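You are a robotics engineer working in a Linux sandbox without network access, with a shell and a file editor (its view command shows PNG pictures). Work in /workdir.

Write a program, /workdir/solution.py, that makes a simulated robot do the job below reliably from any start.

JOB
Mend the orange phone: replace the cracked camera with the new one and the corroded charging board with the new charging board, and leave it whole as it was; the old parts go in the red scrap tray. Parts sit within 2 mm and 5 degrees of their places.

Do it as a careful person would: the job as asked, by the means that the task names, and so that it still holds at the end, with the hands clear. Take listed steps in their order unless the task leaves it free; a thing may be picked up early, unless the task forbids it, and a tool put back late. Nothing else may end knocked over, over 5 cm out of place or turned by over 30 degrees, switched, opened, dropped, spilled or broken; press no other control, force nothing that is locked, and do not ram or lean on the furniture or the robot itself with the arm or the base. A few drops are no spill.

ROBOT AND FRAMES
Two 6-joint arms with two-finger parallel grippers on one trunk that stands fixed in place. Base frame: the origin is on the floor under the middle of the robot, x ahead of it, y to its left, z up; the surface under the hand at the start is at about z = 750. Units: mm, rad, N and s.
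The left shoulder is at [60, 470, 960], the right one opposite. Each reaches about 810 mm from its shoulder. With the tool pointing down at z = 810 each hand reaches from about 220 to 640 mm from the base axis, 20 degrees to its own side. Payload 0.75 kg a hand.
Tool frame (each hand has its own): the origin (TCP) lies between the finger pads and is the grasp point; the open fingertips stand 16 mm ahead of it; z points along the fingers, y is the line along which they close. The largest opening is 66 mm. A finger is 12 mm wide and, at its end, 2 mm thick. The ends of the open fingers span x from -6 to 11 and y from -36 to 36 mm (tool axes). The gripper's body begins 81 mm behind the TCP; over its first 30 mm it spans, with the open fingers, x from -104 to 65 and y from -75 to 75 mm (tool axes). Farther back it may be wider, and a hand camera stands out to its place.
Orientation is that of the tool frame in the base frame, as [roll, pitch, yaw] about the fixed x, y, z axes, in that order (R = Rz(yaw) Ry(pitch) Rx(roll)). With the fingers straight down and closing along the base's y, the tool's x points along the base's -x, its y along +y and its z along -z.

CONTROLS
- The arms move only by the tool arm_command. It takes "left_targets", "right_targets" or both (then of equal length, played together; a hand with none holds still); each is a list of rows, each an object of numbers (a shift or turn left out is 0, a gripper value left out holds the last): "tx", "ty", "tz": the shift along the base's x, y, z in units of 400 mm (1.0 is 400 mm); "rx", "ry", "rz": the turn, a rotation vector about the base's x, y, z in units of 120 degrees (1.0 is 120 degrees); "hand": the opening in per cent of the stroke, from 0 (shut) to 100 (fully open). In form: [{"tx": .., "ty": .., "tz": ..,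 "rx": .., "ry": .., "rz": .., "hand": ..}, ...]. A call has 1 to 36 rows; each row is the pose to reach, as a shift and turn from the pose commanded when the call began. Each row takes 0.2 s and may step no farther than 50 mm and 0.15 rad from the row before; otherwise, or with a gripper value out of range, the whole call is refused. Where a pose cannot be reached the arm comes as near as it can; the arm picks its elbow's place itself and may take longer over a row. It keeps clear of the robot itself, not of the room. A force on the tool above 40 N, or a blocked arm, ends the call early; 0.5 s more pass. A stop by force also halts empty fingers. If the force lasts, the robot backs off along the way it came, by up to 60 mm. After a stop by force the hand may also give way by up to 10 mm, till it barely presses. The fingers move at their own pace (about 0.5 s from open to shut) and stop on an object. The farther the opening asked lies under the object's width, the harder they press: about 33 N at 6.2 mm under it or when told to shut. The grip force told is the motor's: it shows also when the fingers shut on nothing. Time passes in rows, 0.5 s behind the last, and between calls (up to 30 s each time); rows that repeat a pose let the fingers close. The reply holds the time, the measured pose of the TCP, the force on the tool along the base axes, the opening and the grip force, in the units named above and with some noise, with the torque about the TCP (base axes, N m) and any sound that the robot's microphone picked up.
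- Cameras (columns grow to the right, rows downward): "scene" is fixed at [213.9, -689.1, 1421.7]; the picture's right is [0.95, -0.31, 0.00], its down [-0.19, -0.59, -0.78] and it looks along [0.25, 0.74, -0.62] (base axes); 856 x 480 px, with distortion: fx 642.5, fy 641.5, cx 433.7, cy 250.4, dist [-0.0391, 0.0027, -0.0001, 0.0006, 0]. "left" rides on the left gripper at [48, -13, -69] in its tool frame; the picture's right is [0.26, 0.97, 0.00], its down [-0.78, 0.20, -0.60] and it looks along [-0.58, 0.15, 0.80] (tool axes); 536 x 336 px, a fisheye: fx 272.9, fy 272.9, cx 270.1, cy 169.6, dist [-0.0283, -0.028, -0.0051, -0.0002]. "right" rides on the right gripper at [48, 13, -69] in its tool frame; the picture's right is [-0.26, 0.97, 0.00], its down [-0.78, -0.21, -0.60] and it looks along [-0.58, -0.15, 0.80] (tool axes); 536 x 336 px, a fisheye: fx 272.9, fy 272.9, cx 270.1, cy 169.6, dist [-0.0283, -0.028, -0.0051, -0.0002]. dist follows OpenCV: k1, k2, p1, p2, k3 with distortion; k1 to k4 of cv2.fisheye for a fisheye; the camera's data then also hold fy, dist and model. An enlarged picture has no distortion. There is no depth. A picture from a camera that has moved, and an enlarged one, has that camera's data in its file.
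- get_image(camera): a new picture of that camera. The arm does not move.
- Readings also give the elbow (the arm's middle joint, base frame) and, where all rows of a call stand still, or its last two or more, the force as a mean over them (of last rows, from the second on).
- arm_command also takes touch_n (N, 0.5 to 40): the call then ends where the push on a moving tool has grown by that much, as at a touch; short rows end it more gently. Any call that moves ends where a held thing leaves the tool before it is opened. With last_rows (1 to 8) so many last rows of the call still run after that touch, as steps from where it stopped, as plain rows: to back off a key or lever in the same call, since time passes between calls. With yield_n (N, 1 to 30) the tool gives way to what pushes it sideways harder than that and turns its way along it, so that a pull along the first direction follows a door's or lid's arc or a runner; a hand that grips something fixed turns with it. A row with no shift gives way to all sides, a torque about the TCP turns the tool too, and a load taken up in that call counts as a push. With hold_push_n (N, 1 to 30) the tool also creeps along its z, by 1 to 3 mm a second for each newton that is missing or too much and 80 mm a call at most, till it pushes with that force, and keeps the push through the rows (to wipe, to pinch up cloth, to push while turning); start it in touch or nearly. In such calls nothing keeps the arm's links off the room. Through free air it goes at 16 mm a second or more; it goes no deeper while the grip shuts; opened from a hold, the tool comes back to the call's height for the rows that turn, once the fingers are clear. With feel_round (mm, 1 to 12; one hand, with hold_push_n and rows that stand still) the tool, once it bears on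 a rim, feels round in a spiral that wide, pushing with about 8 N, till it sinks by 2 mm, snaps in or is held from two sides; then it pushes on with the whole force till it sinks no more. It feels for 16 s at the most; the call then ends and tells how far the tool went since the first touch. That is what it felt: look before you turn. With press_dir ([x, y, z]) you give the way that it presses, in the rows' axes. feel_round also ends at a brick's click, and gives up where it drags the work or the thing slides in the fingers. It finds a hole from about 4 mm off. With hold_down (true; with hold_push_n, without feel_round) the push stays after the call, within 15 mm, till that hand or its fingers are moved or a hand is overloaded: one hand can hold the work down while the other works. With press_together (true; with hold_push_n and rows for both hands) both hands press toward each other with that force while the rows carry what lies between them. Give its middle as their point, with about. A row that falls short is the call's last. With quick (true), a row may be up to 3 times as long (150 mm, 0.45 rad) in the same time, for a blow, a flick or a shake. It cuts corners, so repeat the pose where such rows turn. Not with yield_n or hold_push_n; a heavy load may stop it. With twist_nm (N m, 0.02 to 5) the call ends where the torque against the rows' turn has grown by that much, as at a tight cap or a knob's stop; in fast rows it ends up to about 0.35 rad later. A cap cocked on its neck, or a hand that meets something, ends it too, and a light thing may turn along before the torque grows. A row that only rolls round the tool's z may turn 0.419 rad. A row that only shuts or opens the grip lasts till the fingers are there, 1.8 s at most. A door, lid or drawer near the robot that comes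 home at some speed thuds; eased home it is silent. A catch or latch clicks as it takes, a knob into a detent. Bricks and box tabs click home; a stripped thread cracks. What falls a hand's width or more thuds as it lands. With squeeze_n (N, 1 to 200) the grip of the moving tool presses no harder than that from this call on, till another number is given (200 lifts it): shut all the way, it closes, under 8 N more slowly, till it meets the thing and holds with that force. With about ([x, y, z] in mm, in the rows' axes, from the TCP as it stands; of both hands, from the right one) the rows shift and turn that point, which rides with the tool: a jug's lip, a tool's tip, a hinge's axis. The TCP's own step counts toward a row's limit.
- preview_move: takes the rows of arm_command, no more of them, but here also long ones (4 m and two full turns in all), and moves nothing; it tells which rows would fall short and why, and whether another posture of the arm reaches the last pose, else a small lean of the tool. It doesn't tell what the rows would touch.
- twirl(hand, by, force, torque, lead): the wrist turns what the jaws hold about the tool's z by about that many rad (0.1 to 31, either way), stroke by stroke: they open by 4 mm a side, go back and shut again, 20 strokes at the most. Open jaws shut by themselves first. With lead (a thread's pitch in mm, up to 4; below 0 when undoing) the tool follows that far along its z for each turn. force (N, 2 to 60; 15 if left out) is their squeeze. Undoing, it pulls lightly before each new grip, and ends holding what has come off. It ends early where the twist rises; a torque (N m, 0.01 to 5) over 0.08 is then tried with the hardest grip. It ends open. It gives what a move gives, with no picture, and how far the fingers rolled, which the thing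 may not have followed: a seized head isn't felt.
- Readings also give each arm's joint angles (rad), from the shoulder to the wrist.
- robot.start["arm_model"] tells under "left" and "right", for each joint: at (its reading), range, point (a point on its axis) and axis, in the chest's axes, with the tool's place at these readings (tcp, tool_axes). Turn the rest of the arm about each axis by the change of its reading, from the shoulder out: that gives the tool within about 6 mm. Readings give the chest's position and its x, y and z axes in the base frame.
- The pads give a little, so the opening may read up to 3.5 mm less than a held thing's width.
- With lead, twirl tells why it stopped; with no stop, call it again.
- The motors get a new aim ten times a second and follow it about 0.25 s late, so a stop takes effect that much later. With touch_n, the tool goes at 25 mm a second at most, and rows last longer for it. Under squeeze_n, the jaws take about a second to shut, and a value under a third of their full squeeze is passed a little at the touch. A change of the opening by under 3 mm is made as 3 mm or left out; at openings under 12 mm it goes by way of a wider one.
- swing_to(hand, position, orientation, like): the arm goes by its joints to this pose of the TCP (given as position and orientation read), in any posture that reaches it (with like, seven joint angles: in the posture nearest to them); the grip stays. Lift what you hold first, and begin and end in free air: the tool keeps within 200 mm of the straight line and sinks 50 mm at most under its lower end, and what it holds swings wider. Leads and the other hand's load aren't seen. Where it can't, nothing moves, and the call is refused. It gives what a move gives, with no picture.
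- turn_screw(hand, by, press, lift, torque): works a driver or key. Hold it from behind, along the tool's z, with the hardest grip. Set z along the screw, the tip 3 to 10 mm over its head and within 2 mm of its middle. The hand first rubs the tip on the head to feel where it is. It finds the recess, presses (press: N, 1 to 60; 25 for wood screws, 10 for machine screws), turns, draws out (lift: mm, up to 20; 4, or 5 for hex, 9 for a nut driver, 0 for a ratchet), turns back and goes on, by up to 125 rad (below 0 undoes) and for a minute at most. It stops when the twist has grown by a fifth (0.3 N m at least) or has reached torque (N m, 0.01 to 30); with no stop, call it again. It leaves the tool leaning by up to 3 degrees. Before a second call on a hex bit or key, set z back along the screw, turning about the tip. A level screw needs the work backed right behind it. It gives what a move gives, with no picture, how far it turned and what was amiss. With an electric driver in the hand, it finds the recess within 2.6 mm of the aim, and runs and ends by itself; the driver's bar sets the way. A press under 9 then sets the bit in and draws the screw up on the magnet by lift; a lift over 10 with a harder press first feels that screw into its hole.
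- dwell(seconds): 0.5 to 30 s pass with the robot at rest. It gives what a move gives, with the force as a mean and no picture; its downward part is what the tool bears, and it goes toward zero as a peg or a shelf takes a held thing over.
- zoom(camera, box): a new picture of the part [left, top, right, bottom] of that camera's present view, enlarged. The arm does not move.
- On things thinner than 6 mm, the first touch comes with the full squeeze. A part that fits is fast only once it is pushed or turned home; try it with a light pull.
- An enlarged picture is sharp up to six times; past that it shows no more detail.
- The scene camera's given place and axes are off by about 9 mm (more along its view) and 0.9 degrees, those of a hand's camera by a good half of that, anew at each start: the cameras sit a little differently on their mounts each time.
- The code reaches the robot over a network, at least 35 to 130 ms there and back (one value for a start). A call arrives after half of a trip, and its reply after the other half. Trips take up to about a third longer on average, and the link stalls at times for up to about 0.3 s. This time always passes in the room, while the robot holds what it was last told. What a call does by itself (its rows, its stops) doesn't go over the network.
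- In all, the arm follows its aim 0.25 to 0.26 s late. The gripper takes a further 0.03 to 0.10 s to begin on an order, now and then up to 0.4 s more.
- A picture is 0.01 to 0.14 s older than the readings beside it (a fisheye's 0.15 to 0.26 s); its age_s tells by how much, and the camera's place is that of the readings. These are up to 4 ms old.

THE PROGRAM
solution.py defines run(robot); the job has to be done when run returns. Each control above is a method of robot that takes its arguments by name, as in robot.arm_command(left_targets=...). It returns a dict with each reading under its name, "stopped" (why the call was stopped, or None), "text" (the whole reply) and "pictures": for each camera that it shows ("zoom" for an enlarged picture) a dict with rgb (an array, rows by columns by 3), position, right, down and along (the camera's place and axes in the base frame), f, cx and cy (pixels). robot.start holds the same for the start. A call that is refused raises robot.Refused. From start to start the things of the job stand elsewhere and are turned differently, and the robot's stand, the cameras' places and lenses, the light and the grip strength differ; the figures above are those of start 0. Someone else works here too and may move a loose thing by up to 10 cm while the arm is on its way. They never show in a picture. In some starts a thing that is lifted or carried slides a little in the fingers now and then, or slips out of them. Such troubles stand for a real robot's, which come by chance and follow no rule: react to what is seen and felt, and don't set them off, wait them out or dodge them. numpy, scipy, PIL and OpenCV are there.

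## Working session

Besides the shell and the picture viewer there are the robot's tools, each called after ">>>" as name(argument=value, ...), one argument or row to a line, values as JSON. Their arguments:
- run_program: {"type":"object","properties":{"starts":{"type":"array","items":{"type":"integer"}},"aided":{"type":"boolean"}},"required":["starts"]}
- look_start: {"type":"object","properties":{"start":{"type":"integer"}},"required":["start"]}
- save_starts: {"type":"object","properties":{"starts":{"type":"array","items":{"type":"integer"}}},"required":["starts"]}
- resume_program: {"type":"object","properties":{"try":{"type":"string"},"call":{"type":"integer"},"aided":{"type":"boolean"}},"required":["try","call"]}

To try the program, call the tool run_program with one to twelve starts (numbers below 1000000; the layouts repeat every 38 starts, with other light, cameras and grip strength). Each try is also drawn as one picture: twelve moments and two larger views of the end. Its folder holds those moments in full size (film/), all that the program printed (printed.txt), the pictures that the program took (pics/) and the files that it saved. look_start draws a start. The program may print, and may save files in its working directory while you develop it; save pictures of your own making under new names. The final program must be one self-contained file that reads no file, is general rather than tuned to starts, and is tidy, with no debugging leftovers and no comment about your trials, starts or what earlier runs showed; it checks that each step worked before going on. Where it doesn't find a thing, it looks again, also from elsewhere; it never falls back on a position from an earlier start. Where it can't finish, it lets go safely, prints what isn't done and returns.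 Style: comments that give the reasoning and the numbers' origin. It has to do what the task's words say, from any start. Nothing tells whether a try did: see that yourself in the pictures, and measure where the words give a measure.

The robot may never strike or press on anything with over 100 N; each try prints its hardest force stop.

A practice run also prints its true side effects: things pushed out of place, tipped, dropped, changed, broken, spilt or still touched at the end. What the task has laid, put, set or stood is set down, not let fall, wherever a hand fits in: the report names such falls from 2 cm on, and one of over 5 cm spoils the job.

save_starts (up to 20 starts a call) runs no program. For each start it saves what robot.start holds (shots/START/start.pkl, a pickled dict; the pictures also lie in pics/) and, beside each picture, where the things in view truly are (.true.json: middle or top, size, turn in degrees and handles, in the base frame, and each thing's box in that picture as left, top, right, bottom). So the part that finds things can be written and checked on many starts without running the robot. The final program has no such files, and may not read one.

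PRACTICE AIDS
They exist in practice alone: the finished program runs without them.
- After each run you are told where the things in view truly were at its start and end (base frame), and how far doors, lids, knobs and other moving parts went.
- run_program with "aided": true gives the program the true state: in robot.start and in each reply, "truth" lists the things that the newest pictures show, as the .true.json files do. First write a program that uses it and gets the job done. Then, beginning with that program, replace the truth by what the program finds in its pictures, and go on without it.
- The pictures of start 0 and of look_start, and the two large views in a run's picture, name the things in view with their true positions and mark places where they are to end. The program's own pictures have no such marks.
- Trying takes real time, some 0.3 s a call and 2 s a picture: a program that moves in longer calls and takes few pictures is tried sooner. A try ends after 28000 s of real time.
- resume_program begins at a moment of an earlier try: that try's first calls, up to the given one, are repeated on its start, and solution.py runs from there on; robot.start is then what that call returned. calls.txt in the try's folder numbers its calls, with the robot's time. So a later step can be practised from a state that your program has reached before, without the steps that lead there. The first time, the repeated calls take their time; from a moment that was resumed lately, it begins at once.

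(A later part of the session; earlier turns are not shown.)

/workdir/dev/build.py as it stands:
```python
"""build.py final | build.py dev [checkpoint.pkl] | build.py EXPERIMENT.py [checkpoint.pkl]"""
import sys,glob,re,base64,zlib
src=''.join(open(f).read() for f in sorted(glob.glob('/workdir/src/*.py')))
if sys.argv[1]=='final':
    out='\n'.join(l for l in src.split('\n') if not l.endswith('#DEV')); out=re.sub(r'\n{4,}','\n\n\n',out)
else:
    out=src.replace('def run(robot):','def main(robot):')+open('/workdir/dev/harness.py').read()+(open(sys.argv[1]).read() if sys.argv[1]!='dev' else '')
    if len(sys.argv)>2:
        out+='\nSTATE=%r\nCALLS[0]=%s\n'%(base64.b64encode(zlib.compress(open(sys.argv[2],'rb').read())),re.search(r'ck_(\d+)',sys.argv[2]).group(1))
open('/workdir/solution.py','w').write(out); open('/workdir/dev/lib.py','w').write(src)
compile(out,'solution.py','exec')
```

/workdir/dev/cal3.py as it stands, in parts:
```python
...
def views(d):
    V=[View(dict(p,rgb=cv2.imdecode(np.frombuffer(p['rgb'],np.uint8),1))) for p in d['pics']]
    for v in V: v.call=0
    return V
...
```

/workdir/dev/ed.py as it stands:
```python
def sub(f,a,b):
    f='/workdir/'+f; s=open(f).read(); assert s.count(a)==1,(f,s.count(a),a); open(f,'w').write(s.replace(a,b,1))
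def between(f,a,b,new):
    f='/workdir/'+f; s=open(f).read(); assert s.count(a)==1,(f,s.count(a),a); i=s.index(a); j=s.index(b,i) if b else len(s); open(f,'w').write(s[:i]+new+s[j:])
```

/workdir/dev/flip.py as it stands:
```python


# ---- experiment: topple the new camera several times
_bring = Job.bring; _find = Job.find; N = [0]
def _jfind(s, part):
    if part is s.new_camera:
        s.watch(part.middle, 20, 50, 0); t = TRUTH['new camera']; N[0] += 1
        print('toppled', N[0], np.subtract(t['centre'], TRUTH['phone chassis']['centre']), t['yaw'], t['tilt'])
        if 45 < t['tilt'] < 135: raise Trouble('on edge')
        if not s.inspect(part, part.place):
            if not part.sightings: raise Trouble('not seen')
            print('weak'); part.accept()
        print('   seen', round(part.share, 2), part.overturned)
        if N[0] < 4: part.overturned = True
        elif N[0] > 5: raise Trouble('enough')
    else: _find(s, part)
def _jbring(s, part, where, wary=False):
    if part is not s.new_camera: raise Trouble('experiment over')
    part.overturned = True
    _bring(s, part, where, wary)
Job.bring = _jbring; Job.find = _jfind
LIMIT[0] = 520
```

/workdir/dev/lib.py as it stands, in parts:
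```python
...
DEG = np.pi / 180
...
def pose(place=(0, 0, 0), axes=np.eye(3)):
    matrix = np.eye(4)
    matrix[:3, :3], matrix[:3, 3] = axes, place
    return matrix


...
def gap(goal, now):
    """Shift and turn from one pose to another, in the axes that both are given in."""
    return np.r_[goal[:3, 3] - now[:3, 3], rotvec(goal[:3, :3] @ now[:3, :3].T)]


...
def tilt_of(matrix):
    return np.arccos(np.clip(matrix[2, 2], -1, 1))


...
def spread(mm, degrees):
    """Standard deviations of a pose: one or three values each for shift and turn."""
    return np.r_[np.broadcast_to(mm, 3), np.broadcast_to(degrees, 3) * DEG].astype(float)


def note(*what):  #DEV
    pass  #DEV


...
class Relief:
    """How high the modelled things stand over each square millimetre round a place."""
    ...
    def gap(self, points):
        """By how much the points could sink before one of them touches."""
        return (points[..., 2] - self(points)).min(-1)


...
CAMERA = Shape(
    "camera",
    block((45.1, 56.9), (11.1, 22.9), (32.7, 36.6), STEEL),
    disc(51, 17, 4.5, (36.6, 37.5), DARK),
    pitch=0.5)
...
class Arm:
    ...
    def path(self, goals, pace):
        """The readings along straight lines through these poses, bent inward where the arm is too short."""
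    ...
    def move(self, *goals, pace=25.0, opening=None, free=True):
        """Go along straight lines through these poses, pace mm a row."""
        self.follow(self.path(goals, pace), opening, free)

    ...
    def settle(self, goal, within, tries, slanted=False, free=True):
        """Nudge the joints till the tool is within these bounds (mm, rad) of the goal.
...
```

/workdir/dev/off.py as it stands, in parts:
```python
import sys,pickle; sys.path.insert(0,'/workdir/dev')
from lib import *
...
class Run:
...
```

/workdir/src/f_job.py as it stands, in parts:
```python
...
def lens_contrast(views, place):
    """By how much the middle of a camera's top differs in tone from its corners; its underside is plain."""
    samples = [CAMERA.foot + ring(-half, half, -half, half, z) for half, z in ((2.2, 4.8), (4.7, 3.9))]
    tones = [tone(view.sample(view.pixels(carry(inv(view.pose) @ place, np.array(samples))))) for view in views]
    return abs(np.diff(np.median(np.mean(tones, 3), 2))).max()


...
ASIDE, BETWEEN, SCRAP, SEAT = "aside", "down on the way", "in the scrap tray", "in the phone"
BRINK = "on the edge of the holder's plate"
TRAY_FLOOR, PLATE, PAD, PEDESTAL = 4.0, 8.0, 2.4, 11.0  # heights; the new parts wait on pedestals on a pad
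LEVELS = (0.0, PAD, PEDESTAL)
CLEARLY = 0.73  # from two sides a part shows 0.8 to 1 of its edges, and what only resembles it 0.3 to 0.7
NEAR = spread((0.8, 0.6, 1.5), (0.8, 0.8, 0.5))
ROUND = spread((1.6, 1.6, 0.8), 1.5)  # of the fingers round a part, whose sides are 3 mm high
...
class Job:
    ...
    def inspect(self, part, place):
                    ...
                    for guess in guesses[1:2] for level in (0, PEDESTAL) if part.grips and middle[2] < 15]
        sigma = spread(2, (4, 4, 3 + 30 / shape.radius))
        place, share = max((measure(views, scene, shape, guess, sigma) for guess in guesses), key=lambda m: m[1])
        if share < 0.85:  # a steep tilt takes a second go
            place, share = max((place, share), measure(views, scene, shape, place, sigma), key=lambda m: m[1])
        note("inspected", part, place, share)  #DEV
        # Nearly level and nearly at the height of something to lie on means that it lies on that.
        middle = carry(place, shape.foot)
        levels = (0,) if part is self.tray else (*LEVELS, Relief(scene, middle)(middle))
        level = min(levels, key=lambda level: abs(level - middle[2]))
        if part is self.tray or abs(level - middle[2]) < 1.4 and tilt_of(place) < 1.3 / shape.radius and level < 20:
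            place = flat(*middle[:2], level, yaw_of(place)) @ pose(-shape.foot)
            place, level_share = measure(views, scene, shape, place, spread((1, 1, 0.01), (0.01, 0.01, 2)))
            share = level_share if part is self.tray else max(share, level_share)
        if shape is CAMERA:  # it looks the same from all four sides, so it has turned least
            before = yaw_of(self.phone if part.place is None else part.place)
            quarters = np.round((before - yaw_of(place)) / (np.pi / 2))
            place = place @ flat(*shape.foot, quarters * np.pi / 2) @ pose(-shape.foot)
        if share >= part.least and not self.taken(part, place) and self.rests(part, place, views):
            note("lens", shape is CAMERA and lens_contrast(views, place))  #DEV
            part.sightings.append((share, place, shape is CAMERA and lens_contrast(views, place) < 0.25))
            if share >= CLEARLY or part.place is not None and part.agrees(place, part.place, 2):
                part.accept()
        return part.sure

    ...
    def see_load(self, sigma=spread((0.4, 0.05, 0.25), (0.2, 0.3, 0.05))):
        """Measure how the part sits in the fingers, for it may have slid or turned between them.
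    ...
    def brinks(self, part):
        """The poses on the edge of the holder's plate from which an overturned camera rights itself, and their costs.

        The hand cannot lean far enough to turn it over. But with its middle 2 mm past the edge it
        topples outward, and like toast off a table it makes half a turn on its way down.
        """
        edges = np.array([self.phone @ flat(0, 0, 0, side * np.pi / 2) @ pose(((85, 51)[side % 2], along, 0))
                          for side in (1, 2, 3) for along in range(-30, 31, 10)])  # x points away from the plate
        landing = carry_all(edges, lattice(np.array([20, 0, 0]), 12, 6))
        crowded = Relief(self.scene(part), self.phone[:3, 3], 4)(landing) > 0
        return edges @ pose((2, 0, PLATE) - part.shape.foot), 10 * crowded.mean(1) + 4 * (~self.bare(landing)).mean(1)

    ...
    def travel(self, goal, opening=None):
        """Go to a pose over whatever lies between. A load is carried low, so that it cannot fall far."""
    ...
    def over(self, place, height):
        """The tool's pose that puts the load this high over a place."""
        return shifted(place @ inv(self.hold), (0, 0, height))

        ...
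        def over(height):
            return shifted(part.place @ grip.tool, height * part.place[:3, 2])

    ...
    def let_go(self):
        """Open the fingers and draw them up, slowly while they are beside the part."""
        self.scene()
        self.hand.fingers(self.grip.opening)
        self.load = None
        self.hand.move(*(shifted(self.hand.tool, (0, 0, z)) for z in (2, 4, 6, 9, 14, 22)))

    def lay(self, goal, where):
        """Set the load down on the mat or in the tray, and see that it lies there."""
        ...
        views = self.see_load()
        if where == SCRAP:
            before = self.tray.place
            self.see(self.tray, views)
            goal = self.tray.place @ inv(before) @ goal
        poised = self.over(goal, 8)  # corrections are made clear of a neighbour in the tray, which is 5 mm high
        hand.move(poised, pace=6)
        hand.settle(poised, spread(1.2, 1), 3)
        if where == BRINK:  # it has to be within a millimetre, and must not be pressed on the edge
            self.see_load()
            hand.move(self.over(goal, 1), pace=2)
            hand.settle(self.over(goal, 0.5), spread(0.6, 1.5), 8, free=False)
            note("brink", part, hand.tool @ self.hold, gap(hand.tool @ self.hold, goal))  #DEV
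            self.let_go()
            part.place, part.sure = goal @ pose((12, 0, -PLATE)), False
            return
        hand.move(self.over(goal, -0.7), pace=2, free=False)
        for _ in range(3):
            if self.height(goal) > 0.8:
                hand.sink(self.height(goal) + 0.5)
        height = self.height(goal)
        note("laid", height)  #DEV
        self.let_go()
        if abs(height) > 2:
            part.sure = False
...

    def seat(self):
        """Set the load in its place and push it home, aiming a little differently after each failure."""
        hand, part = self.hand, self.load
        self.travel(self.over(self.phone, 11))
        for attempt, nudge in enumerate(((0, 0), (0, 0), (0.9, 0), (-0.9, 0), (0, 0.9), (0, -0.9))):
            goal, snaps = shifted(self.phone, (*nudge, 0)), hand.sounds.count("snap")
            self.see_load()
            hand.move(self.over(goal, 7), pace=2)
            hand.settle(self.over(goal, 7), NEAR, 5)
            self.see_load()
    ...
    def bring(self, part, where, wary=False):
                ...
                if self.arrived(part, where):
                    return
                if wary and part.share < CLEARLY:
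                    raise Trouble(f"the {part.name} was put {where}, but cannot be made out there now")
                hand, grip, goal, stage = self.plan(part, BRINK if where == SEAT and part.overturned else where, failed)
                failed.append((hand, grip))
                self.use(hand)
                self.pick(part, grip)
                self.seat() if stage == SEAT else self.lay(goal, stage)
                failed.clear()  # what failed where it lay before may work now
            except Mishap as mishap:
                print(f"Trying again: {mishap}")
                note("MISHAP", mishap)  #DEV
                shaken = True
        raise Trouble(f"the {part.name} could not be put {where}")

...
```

```bash
cd /workdir && cat > /tmp/e.py <<'E'
import sys; sys.path.insert(0,'/workdir/dev')
from ed import *
f='src/f_job.py'
sub(f,'''        levels = (0,) if part is self.tray else (*LEVELS, Relief(scene, middle)(middle))
''','''        overturned = shape is CAMERA and lens_contrast(views, place) < 0.15  # a lens shows with 0.5 or more
        note("lens", shape is CAMERA and lens_contrast(views, place))  #DEV
        levels = (0,) if part is self.tray else np.r_[LEVELS, Relief(scene, middle)(middle)] + LENS * overturned
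''')
sub(f,'''            note("lens", shape is CAMERA and lens_contrast(views, place))  #DEV
            part.sightings.append((share, place, shape is CAMERA and lens_contrast(views, place) < 0.25))
''','''            part.sightings.append((share, place, overturned))
''')
sub(f,'''LEVELS = (0.0, PAD, PEDESTAL)
''','''LEVELS = (0.0, PAD, PEDESTAL)
LENS = 0.9  # it stands this high on a camera, and so does an overturned camera on it
''')
sub(f,"pose((2, 0, PLATE) - part.shape.foot), 10 *","pose((1.4, 0, PLATE + LENS) - part.shape.foot), 10 *")
sub(f,"with its middle 2 mm past the edge it","with its middle just past the edge it")
between(f,'''        if where == BRINK:  # it has to be within''','''        hand.move(self.over(goal, -0.7)''','')
sub(f,'''    def seat(self):
''','''    def topple(self, goal):
        """Let the load go just over the plate's edge. Where it comes to lie has to be seen anew."""
        hand, part = self.hand, self.load
        self.travel(self.over(goal, 8))
        self.see_load()
        hand.move(self.over(goal, 1.5), pace=2)
        hand.settle(self.over(goal, 1), spread(0.5, 1.5), 8, free=False)
        note("brink", part, hand.tool @ self.hold, gap(hand.tool @ self.hold, goal))  #DEV
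        self.let_go()
        part.place, part.sure = goal @ pose((13, 0, -PLATE - LENS)), False

    def seat(self):
''')
sub(f,'''                self.seat() if stage == SEAT else self.lay(goal, stage)
''','''                if stage == SEAT:
                    self.seat()
                elif stage == BRINK:
                    self.topple(goal)
                else:
                    self.lay(goal, stage)
''')
E
python3 /tmp/e.py; sed -i 's/if N\[0\] < 4/if N[0] < 6/; s/N\[0\] > 5/N[0] > 6/; s/LIMIT\[0\] = 520/LIMIT[0] = 640/' dev/flip.py; python3 dev/build.py dev/flip.py runs/050_start2015/ck_238.pkl
cat > dev/lens.py <<'E'
import sys,glob,os; sys.path.insert(0,'/workdir/dev')
from off import *
for d in sorted(glob.glob('/workdir/runs/04*/log.pkl')+glob.glob('/workdir/runs/03[5-9]*/log.pkl'),reverse=True):
    try: R=Run(d.split('/')[3])
    except Exception as e: continue
    for c,k,name,place,share,scene in R.parts:
        if k=='inspected' and name=='new camera' and share>0.55:
            ns=[n for n in sorted(R.views) if n<=c][-4:]; V=[R.views[n] for n in (ns[1],ns[3])]
            if all(v.known for v in V): print(d.split('/')[3],c,'share %.2f tilt %.0f'%(share,tilt_of(place)/DEG),'contrast %.2f'%lens_contrast(V,place),['%.2f'%lens_contrast([v],place) for v in V],flush=True)
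E
(timeout 420 python3 dev/lens.py > /tmp/lens.txt 2>&1 &)
```

```text
(no output)
```

>>> resume_program(
  try="050_start2015",
  call=238,
  aided=true,
)

```text
start 2015: the program ran to its end; ended at 703 s after 143 calls; force stops 0; side effects: none; picture: runs/054_start2015/film.png
truly, at the start (base frame, mm): phone chassis middle [500.0, -144.0, 782.0], turned -90.0 degrees; new camera middle [451.0, 1.0, 764.0], turned -90.0 degrees; new charging board middle [389.0, 1.0, 763.0], turned -90.0 degrees; phone back middle [500.0, -144.0, 786.0], turned -90.0 degrees; red scrap tray top [565.0, -16.0, 754.0], turned 78.0 degrees; cleaning caddy middle [500.0, 197.0, 761.0], turned -90.0 degrees; battery cell middle [375.0, -405.0, 763.0], turned -90.0 degrees; battery cell middle [375.0, -439.0, 763.0], turned -90.0 degrees; scrap tray middle [565.0, -16.0, 760.0], turned 78.0 degrees; battery cell middle [375.0, -473.0, 763.0], turned -90.0 degrees; contact plate middle [490.0, -450.0, 762.0], turned -90.0 degrees; battery cell middle [375.0, -507.0, 763.0], turned -90.0 degrees; battery cell middle [375.0, -541.0, 763.0], turned -90.0 degrees; battery cell middle [375.0, -575.0, 763.0], turned -90.0 degrees; cell spacer middle [595.0, -450.0, 760.0], turned -90.0 degrees
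truly, at the end (base frame, mm): phone chassis middle [500.0, -144.0, 782.0], turned -90.0 degrees; new camera middle [480.0, -88.0, 756.0], turned 0.0 degrees; new charging board middle [389.0, 1.0, 763.0], turned -90.0 degrees; mainboard cover middle [379.0, -67.0, 753.0], turned -90.0 degrees; speaker housing middle [409.0, -293.0, 753.0], turned -60.0 degrees; slim battery middle [364.0, -235.0, 752.0], turned -60.0 degrees; phone back middle [500.0, -248.0, 753.0], turned -90.0 degrees; cracked camera middle [530.0, -30.0, 757.0], turned -45.0 degrees; corroded charging board middle [478.0, -144.0, 785.0], turned -90.0 degrees; red scrap tray top [565.0, -16.0, 754.0], turned 78.0 degrees; battery cell middle [375.0, -405.0, 763.0], turned -90.0 degrees; battery cell middle [375.0, -439.0, 763.0], turned -90.0 degrees; battery cell middle [375.0, -473.0, 763.0], turned -90.0 degrees; battery cell middle [375.0, -507.0, 763.0], turned -90.0 degrees; contact plate middle [490.0, -450.0, 762.0], turned -90.0 degrees; cleaning caddy middle [500.0, 197.0, 761.0], turned -90.0 degrees
toppled 1 [-18.  52. -21.] -1.0 0
   seen 0.97 False
Trying again: stopped in row 6 (right hand): the held thing left the tool; the commanded pose is now the measured one
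toppled 2 [-14.  68. -29.] -3.0 180
   seen 0.82 True
Trying again: the fingers have missed the new camera
toppled 3 [-14.  68. -29.] -3.0 180
   seen 0.87 True
toppled 4 [-20.  56. -26.] 0.0 113
Stopped: on edge. Not done: new camera in the phone; corroded charging board in the scrap tray; new charging board in the phone; mainboard cover in the phone; speaker housing in the phone; battery in the phone; phone back in the phone.
```

```bash
cd /workdir && cp /tmp/solution_final_v4.py solution.py; d=$(ls -d runs/054*); grep -E "PLAN|brink|inspected|lens|MISHAP|STOP|heard|sunk|real|Error" $d/out.txt | cut -c1-190; wc -l /tmp/lens.txt; sort -k8 -n /tmp/lens.txt | head -12
```

```text
[238] ==== STEP 7 new camera in the phone real 0
[238] PLAN on the edge of the holder's plate right grip [51. 17.] 0 lean 18 new camera [-20.   52.4   8.9] yaw 90.0 tilt 0.0  6.2
[265] brink new camera [-19.93  51.85   9.85] yaw 89.6 tilt 0.9 |true [-24.  53.  11.] 90 0 [ 0.11 -0.96  1.62 -0.49 -0.78 -0.44]
[279] inspected new camera [-17.58  51.55   8.03] yaw -1.1 tilt 1.5 |true [-18.  52.   8.] 89 0 0.97
[279] lens 0.979774
[279] PLAN on the edge of the holder's plate right grip [51. 17.] 0 lean 0 new camera [-30.   52.4   8.9] yaw 90.0 tilt 0.0  2.9
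[304] MISHAP stopped in row 6 (right hand): the held thing left the tool; the commanded pose is now the measured one
[320] inspected new camera [-14.12  67.14   1.11] yaw 176.9 tilt 0.7 |true [-14.  68.   0.] 87 180 0.82
[320] lens 0.0027370453
[320] PLAN on the edge of the holder's plate right grip [51. 17.] 180 lean 0 new camera [-86.4 -30.    8.9] yaw 180.0 tilt 0.0  3.5
[332] MISHAP the fingers have missed the new camera
[347] inspected new camera [-13.49  67.03   1.24] yaw 86.7 tilt 0.1 |true [-14.  68.   0.] 87 180 0.87
[347] lens 0.0071163177
[347] PLAN on the edge of the holder's plate right grip [51. 17.] 0 lean 6 new camera [-20.   52.4   8.9] yaw 90.0 tilt 0.0  4.6
[373] brink new camera [-20.08  52.86  10.13] yaw 90.0 tilt 0.5 |true [-20.  52.  15.] 90 178 [ 0.16  0.68  1.01  0.38 -0.38  0.03]
[379] STOPPED on edge
[381] real time 575
32 /tmp/lens.txt
041_start205 39 share 0.90 tilt 1 contrast 0.91 ['0.91', '0.83']
044_start238 39 share 0.72 tilt 1 contrast 0.93 ['0.93', '0.89']
041_start231 39 share 0.96 tilt 1 contrast 0.96 ['0.96', '0.95']
048_start1021 39 share 0.94 tilt 0 contrast 0.97 ['0.97', '0.95']
041_start233 39 share 0.90 tilt 1 contrast 0.98 ['0.98', '0.94']
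044_start237 39 share 0.88 tilt 1 contrast 0.98 ['0.98', '0.92']
048_start37 296 share 0.97 tilt 1 contrast 0.98 ['0.59', '0.98']
041_start228 39 share 0.91 tilt 1 contrast 0.99 ['0.99', '0.94']
044_start242 39 share 0.95 tilt 1 contrast 0.99 ['0.99', '0.91']
048_start1019 39 share 0.95 tilt 1 contrast 0.99 ['0.99', '0.92']
048_start1041 39 share 0.91 tilt 1 contrast 0.99 ['0.99', '0.95']
048_start1018 39 share 0.86 tilt 3 contrast 1.00 ['1.00', '0.96']
```

```bash
cd /workdir; cmp solution.py /tmp/solution_final_v4.py && echo same; wc -l solution.py; ls src /tmp/src_bak15; diff -r src /tmp/src_bak15 | head -250; ps aux | grep -c "dev/lens"
```

```text
same
1817 solution.py
/tmp/src_bak15:
a_head.py
c_vision.py
c_wshapes.py
c_xmodel.py
d_arm.py
e_hand.py
f_job.py

src:
a_head.py
c_vision.py
c_wshapes.py
c_xmodel.py
d_arm.py
e_hand.py
f_job.py
diff -r src/f_job.py /tmp/src_bak15/f_job.py
31,32c31
<         self.overturned = False  # a camera that lies on its lens
<         self.sightings = []  # (share of edges, pose, overturned) while it is being sought
---
>         self.sightings = []  # (share of edges, pose) while it is being sought
38c37
<         self.share, self.place, self.overturned = max(self.sightings, key=lambda s: s[0])
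---
>         self.share, self.place = max(self.sightings, key=lambda s: s[0])
62,68d60
< def lens_contrast(views, place):
<     """By how much the middle of a camera's top differs in tone from its corners; its underside is plain."""
<     samples = [CAMERA.foot + ring(-half, half, -half, half, z) for half, z in ((2.2, 4.8), (4.7, 3.9))]
<     tones = [tone(view.sample(view.pixels(carry(inv(view.pose) @ place, np.array(samples))))) for view in views]
<     return abs(np.diff(np.median(np.mean(tones, 3), 2))).max()
< 
< 
72,73c64
< BRINK = "on the edge of the holder's plate"
< TRAY_FLOOR, PLATE, PAD, PEDESTAL = 4.0, 8.0, 2.4, 11.0  # heights; the new parts wait on pedestals on a pad
---
> TRAY_FLOOR, PAD, PEDESTAL = 4.0, 2.4, 11.0  # heights; the new parts wait on pedestals on a pad
75d65
< LENS = 0.9  # it stands this high on a camera, and so does an overturned camera on it
228,230c218
<         overturned = shape is CAMERA and lens_contrast(views, place) < 0.15  # a lens shows with 0.5 or more
<         note("lens", shape is CAMERA and lens_contrast(views, place))  #DEV
<         levels = (0,) if part is self.tray else np.r_[LEVELS, Relief(scene, middle)(middle)] + LENS * overturned
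---
>         levels = (0,) if part is self.tray else (*LEVELS, Relief(scene, middle)(middle))
241c229
<             part.sightings.append((share, place, overturned))
---
>             part.sightings.append((share, place))
319,335d306
<     def bare(self, points):
<         """Whether the pictures have shown nothing but mat for 8 mm round each of these points."""
<         bare = cv2.morphologyEx((self.mat > 0).astype(np.uint8), cv2.MORPH_CLOSE, np.ones((4, 4), np.uint8))
<         return cv2.erode(bare, np.ones((9, 9), np.uint8))[self.squares(points)] > 0
< 
<     def brinks(self, part):
<         """The poses on the edge of the holder's plate from which an overturned camera rights itself, and their costs.
< 
<         The hand cannot lean far enough to turn it over. But with its middle just past the edge it
<         topples outward, and like toast off a table it makes half a turn on its way down.
<         """
<         edges = np.array([self.phone @ flat(0, 0, 0, side * np.pi / 2) @ pose(((85, 51)[side % 2], along, 0))
<                           for side in (1, 2, 3) for along in range(-30, 31, 10)])  # x points away from the plate
<         landing = carry_all(edges, lattice(np.array([20, 0, 0]), 12, 6))
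<         crowded = Relief(self.scene(part), self.phone[:3, 3], 4)(landing) > 0
<         return edges @ pose((1.4, 0, PLATE + LENS) - part.shape.foot), 10 * crowded.mean(1) + 4 * (~self.bare(landing)).mean(1)
< 
341,342d311
<         if where == BRINK:
<             return self.brinks(part)
361c330,332
<         free &= self.bare(points).all(1) & (feet[:, 0] < middle[0] + 50)
---
>         bare = cv2.morphologyEx((self.mat > 0).astype(np.uint8), cv2.MORPH_CLOSE, np.ones((4, 4), np.uint8))
>         bare = cv2.erode(bare, np.ones((9, 9), np.uint8))
>         free &= bare[self.squares(points)].all(1) & (feet[:, 0] < middle[0] + 50)
397,398d367
<         if where == BRINK:  # the fingers must open along the edge, or the outer one is in the way
<             end[:, [grip.cost > 0 for grip in part.grips]] = np.inf
547,557d515
<     def topple(self, goal):
<         """Let the load go just over the plate's edge. Where it comes to lie has to be seen anew."""
<         hand, part = self.hand, self.load
<         self.travel(self.over(goal, 8))
<         self.see_load()
<         hand.move(self.over(goal, 1.5), pace=2)
<         hand.settle(self.over(goal, 1), spread(0.5, 1.5), 8, free=False)
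<         note("brink", part, hand.tool @ self.hold, gap(hand.tool @ self.hold, goal))  #DEV
<         self.let_go()
<         part.place, part.sure = goal @ pose((13, 0, -PLATE - LENS)), False
< 
701c659
<                 hand, grip, goal, stage = self.plan(part, BRINK if where == SEAT and part.overturned else where, failed)
---
>                 hand, grip, goal, stage = self.plan(part, where, failed)
705,710c663
<                 if stage == SEAT:
<                     self.seat()
<                 elif stage == BRINK:
<                     self.topple(goal)
<                 else:
<                     self.lay(goal, stage)
---
>                 self.seat() if stage == SEAT else self.lay(goal, stage)
1
```

```bash
cd /workdir; python3 -m py_compile solution.py && echo compiles; echo "--- leftovers:"; grep -nE "#DEV|note\(|truth|open\(|pickle|imwrite|np\.load|np\.save|start [0-9]|TODO|debug" solution.py; echo "--- long lines:"; awk 'length>120' solution.py | wc -l; echo "--- imports:"; grep -nE "^(import|from) " solution.py; echo; sed -n 1,40p solution.py
```

```text
compiles
--- leftovers:
--- long lines:
0
--- imports:
17:import copy
18:import time
20:import cv2
21:import numpy as np
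22:from scipy.optimize import least_squares
23:from scipy.spatial import ConvexHull
24:from scipy.spatial.transform import Rotation

"""Mend the orange phone: change its camera and its charging board, and close it again.

A part must be set to within about a millimetre and a degree, but the arms' readings are several
times as far off, and their joints stick. So the program goes by what the hand cameras see:

- All poses are in the station's frame, which is that of the grid printed on the mat. At each look
  the grid and the phone's holder are fitted to the picture, which gives the hand's true pose.
- Each thing has a model of a few coloured blocks. It is found by its patches of colour and then
  measured by its edges, where it lies and again in the fingers.
- Moves are made in the joints' angles, each aim leading its joint by that joint's friction.
- The job is a list of "bring this part there". Each step is checked by the width in the fingers,
  by pictures and by the sound of the clips. If a part slips or has been moved, it is sought and
  the step is taken up anew from where it lies.

Units are mm, rad and N, and poses are 4 x 4 matrices.
"""
import copy
import time

import cv2
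import numpy as np
from scipy.optimize import least_squares
from scipy.spatial import ConvexHull
from scipy.spatial.transform import Rotation


class Mishap(Exception):
    """Something went wrong that a new attempt may put right."""


class Trouble(Exception):
    """A step did not work and could not be put right."""


# ---------------------------------------------------------------- poses

inv = np.linalg.inv
norm = np.linalg.norm
DEG = np.pi / 180
DOWN = np.diag([-1.0, 1.0, -1.0])  # tool axes with the fingers straight down
```

```bash
cd /workdir; ls runs | tail -20; for d in $(ls -d runs/051_*); do echo "== $d"; cat $d/printed.txt | cut -c1-200 | head -30; done
```

```text
049_start2022
049_start2023
049_start2024
049_start2025
050_start2015
051_start2026
051_start2027
051_start2028
051_start2029
051_start2030
051_start2031
051_start2032
051_start2033
051_start2039
051_start2042
051_start2043
051_start2053
052_start2015
053_start2015
054_start2015
== runs/051_start2026
The phone is mended.
== runs/051_start2027
The phone is mended.
== runs/051_start2028
Trying again: stopped in row 11 (right hand): the held thing left the tool; the commanded pose is now the measured one
Trying again: stopped in row 16 (right hand): the held thing left the tool; the commanded pose is now the measured one
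The phone is mended.
== runs/051_start2029
The phone is mended.
== runs/051_start2030
Trying again: stopped in row 13 (right hand): the held thing left the tool; the commanded pose is now the measured one
Trying again: the new camera does not click in
Trying again: the new camera does not click in
Trying again: the new camera does not click in
Trying again: the new camera does not click in
Trying again: the new camera does not click in
Trying again: the new camera does not click in
Trying again: the new camera does not click in
Trying again: the new camera does not click in
Trying again: the new camera does not click in
Trying again: the right arm refused a move: row 3 steps farther than a row can; nothing moved
Trying again: the new camera has come to rest on something
Trying again: the fingers do not get round the new camera
Trying again: the new camera does not click in
Trying again: the new camera does not click in
Trying again: the new camera does not click in
Stopped: the new camera could not be put in the phone. Not done: new camera in the phone; corroded charging board in the scrap tray; new charging board in the phone; mainboard cover in the phone; spea
== runs/051_start2031
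The phone is mended.
== runs/051_start2032
Trying again: stopped in row 13 (right hand): the held thing left the tool; the commanded pose is now the measured one
Trying again: stopped in row 5 (right hand): the held thing left the tool; the commanded pose is now the measured one
Trying again: stopped in row 14 (right hand): the held thing left the tool; the commanded pose is now the measured one
The phone is mended.
== runs/051_start2033
The phone is mended.
== runs/051_start2039
The phone is mended.
== runs/051_start2042
Trying again: stopped in row 17 (right hand): the held thing left the tool; the commanded pose is now the measured one
Trying again: stopped in row 8 (left hand): the held thing left the tool; the commanded pose is now the measured one
The phone is mended.
== runs/051_start2043
Trying again: the fingers have missed the new camera
The phone is mended.
== runs/051_start2053
The phone is mended.
```

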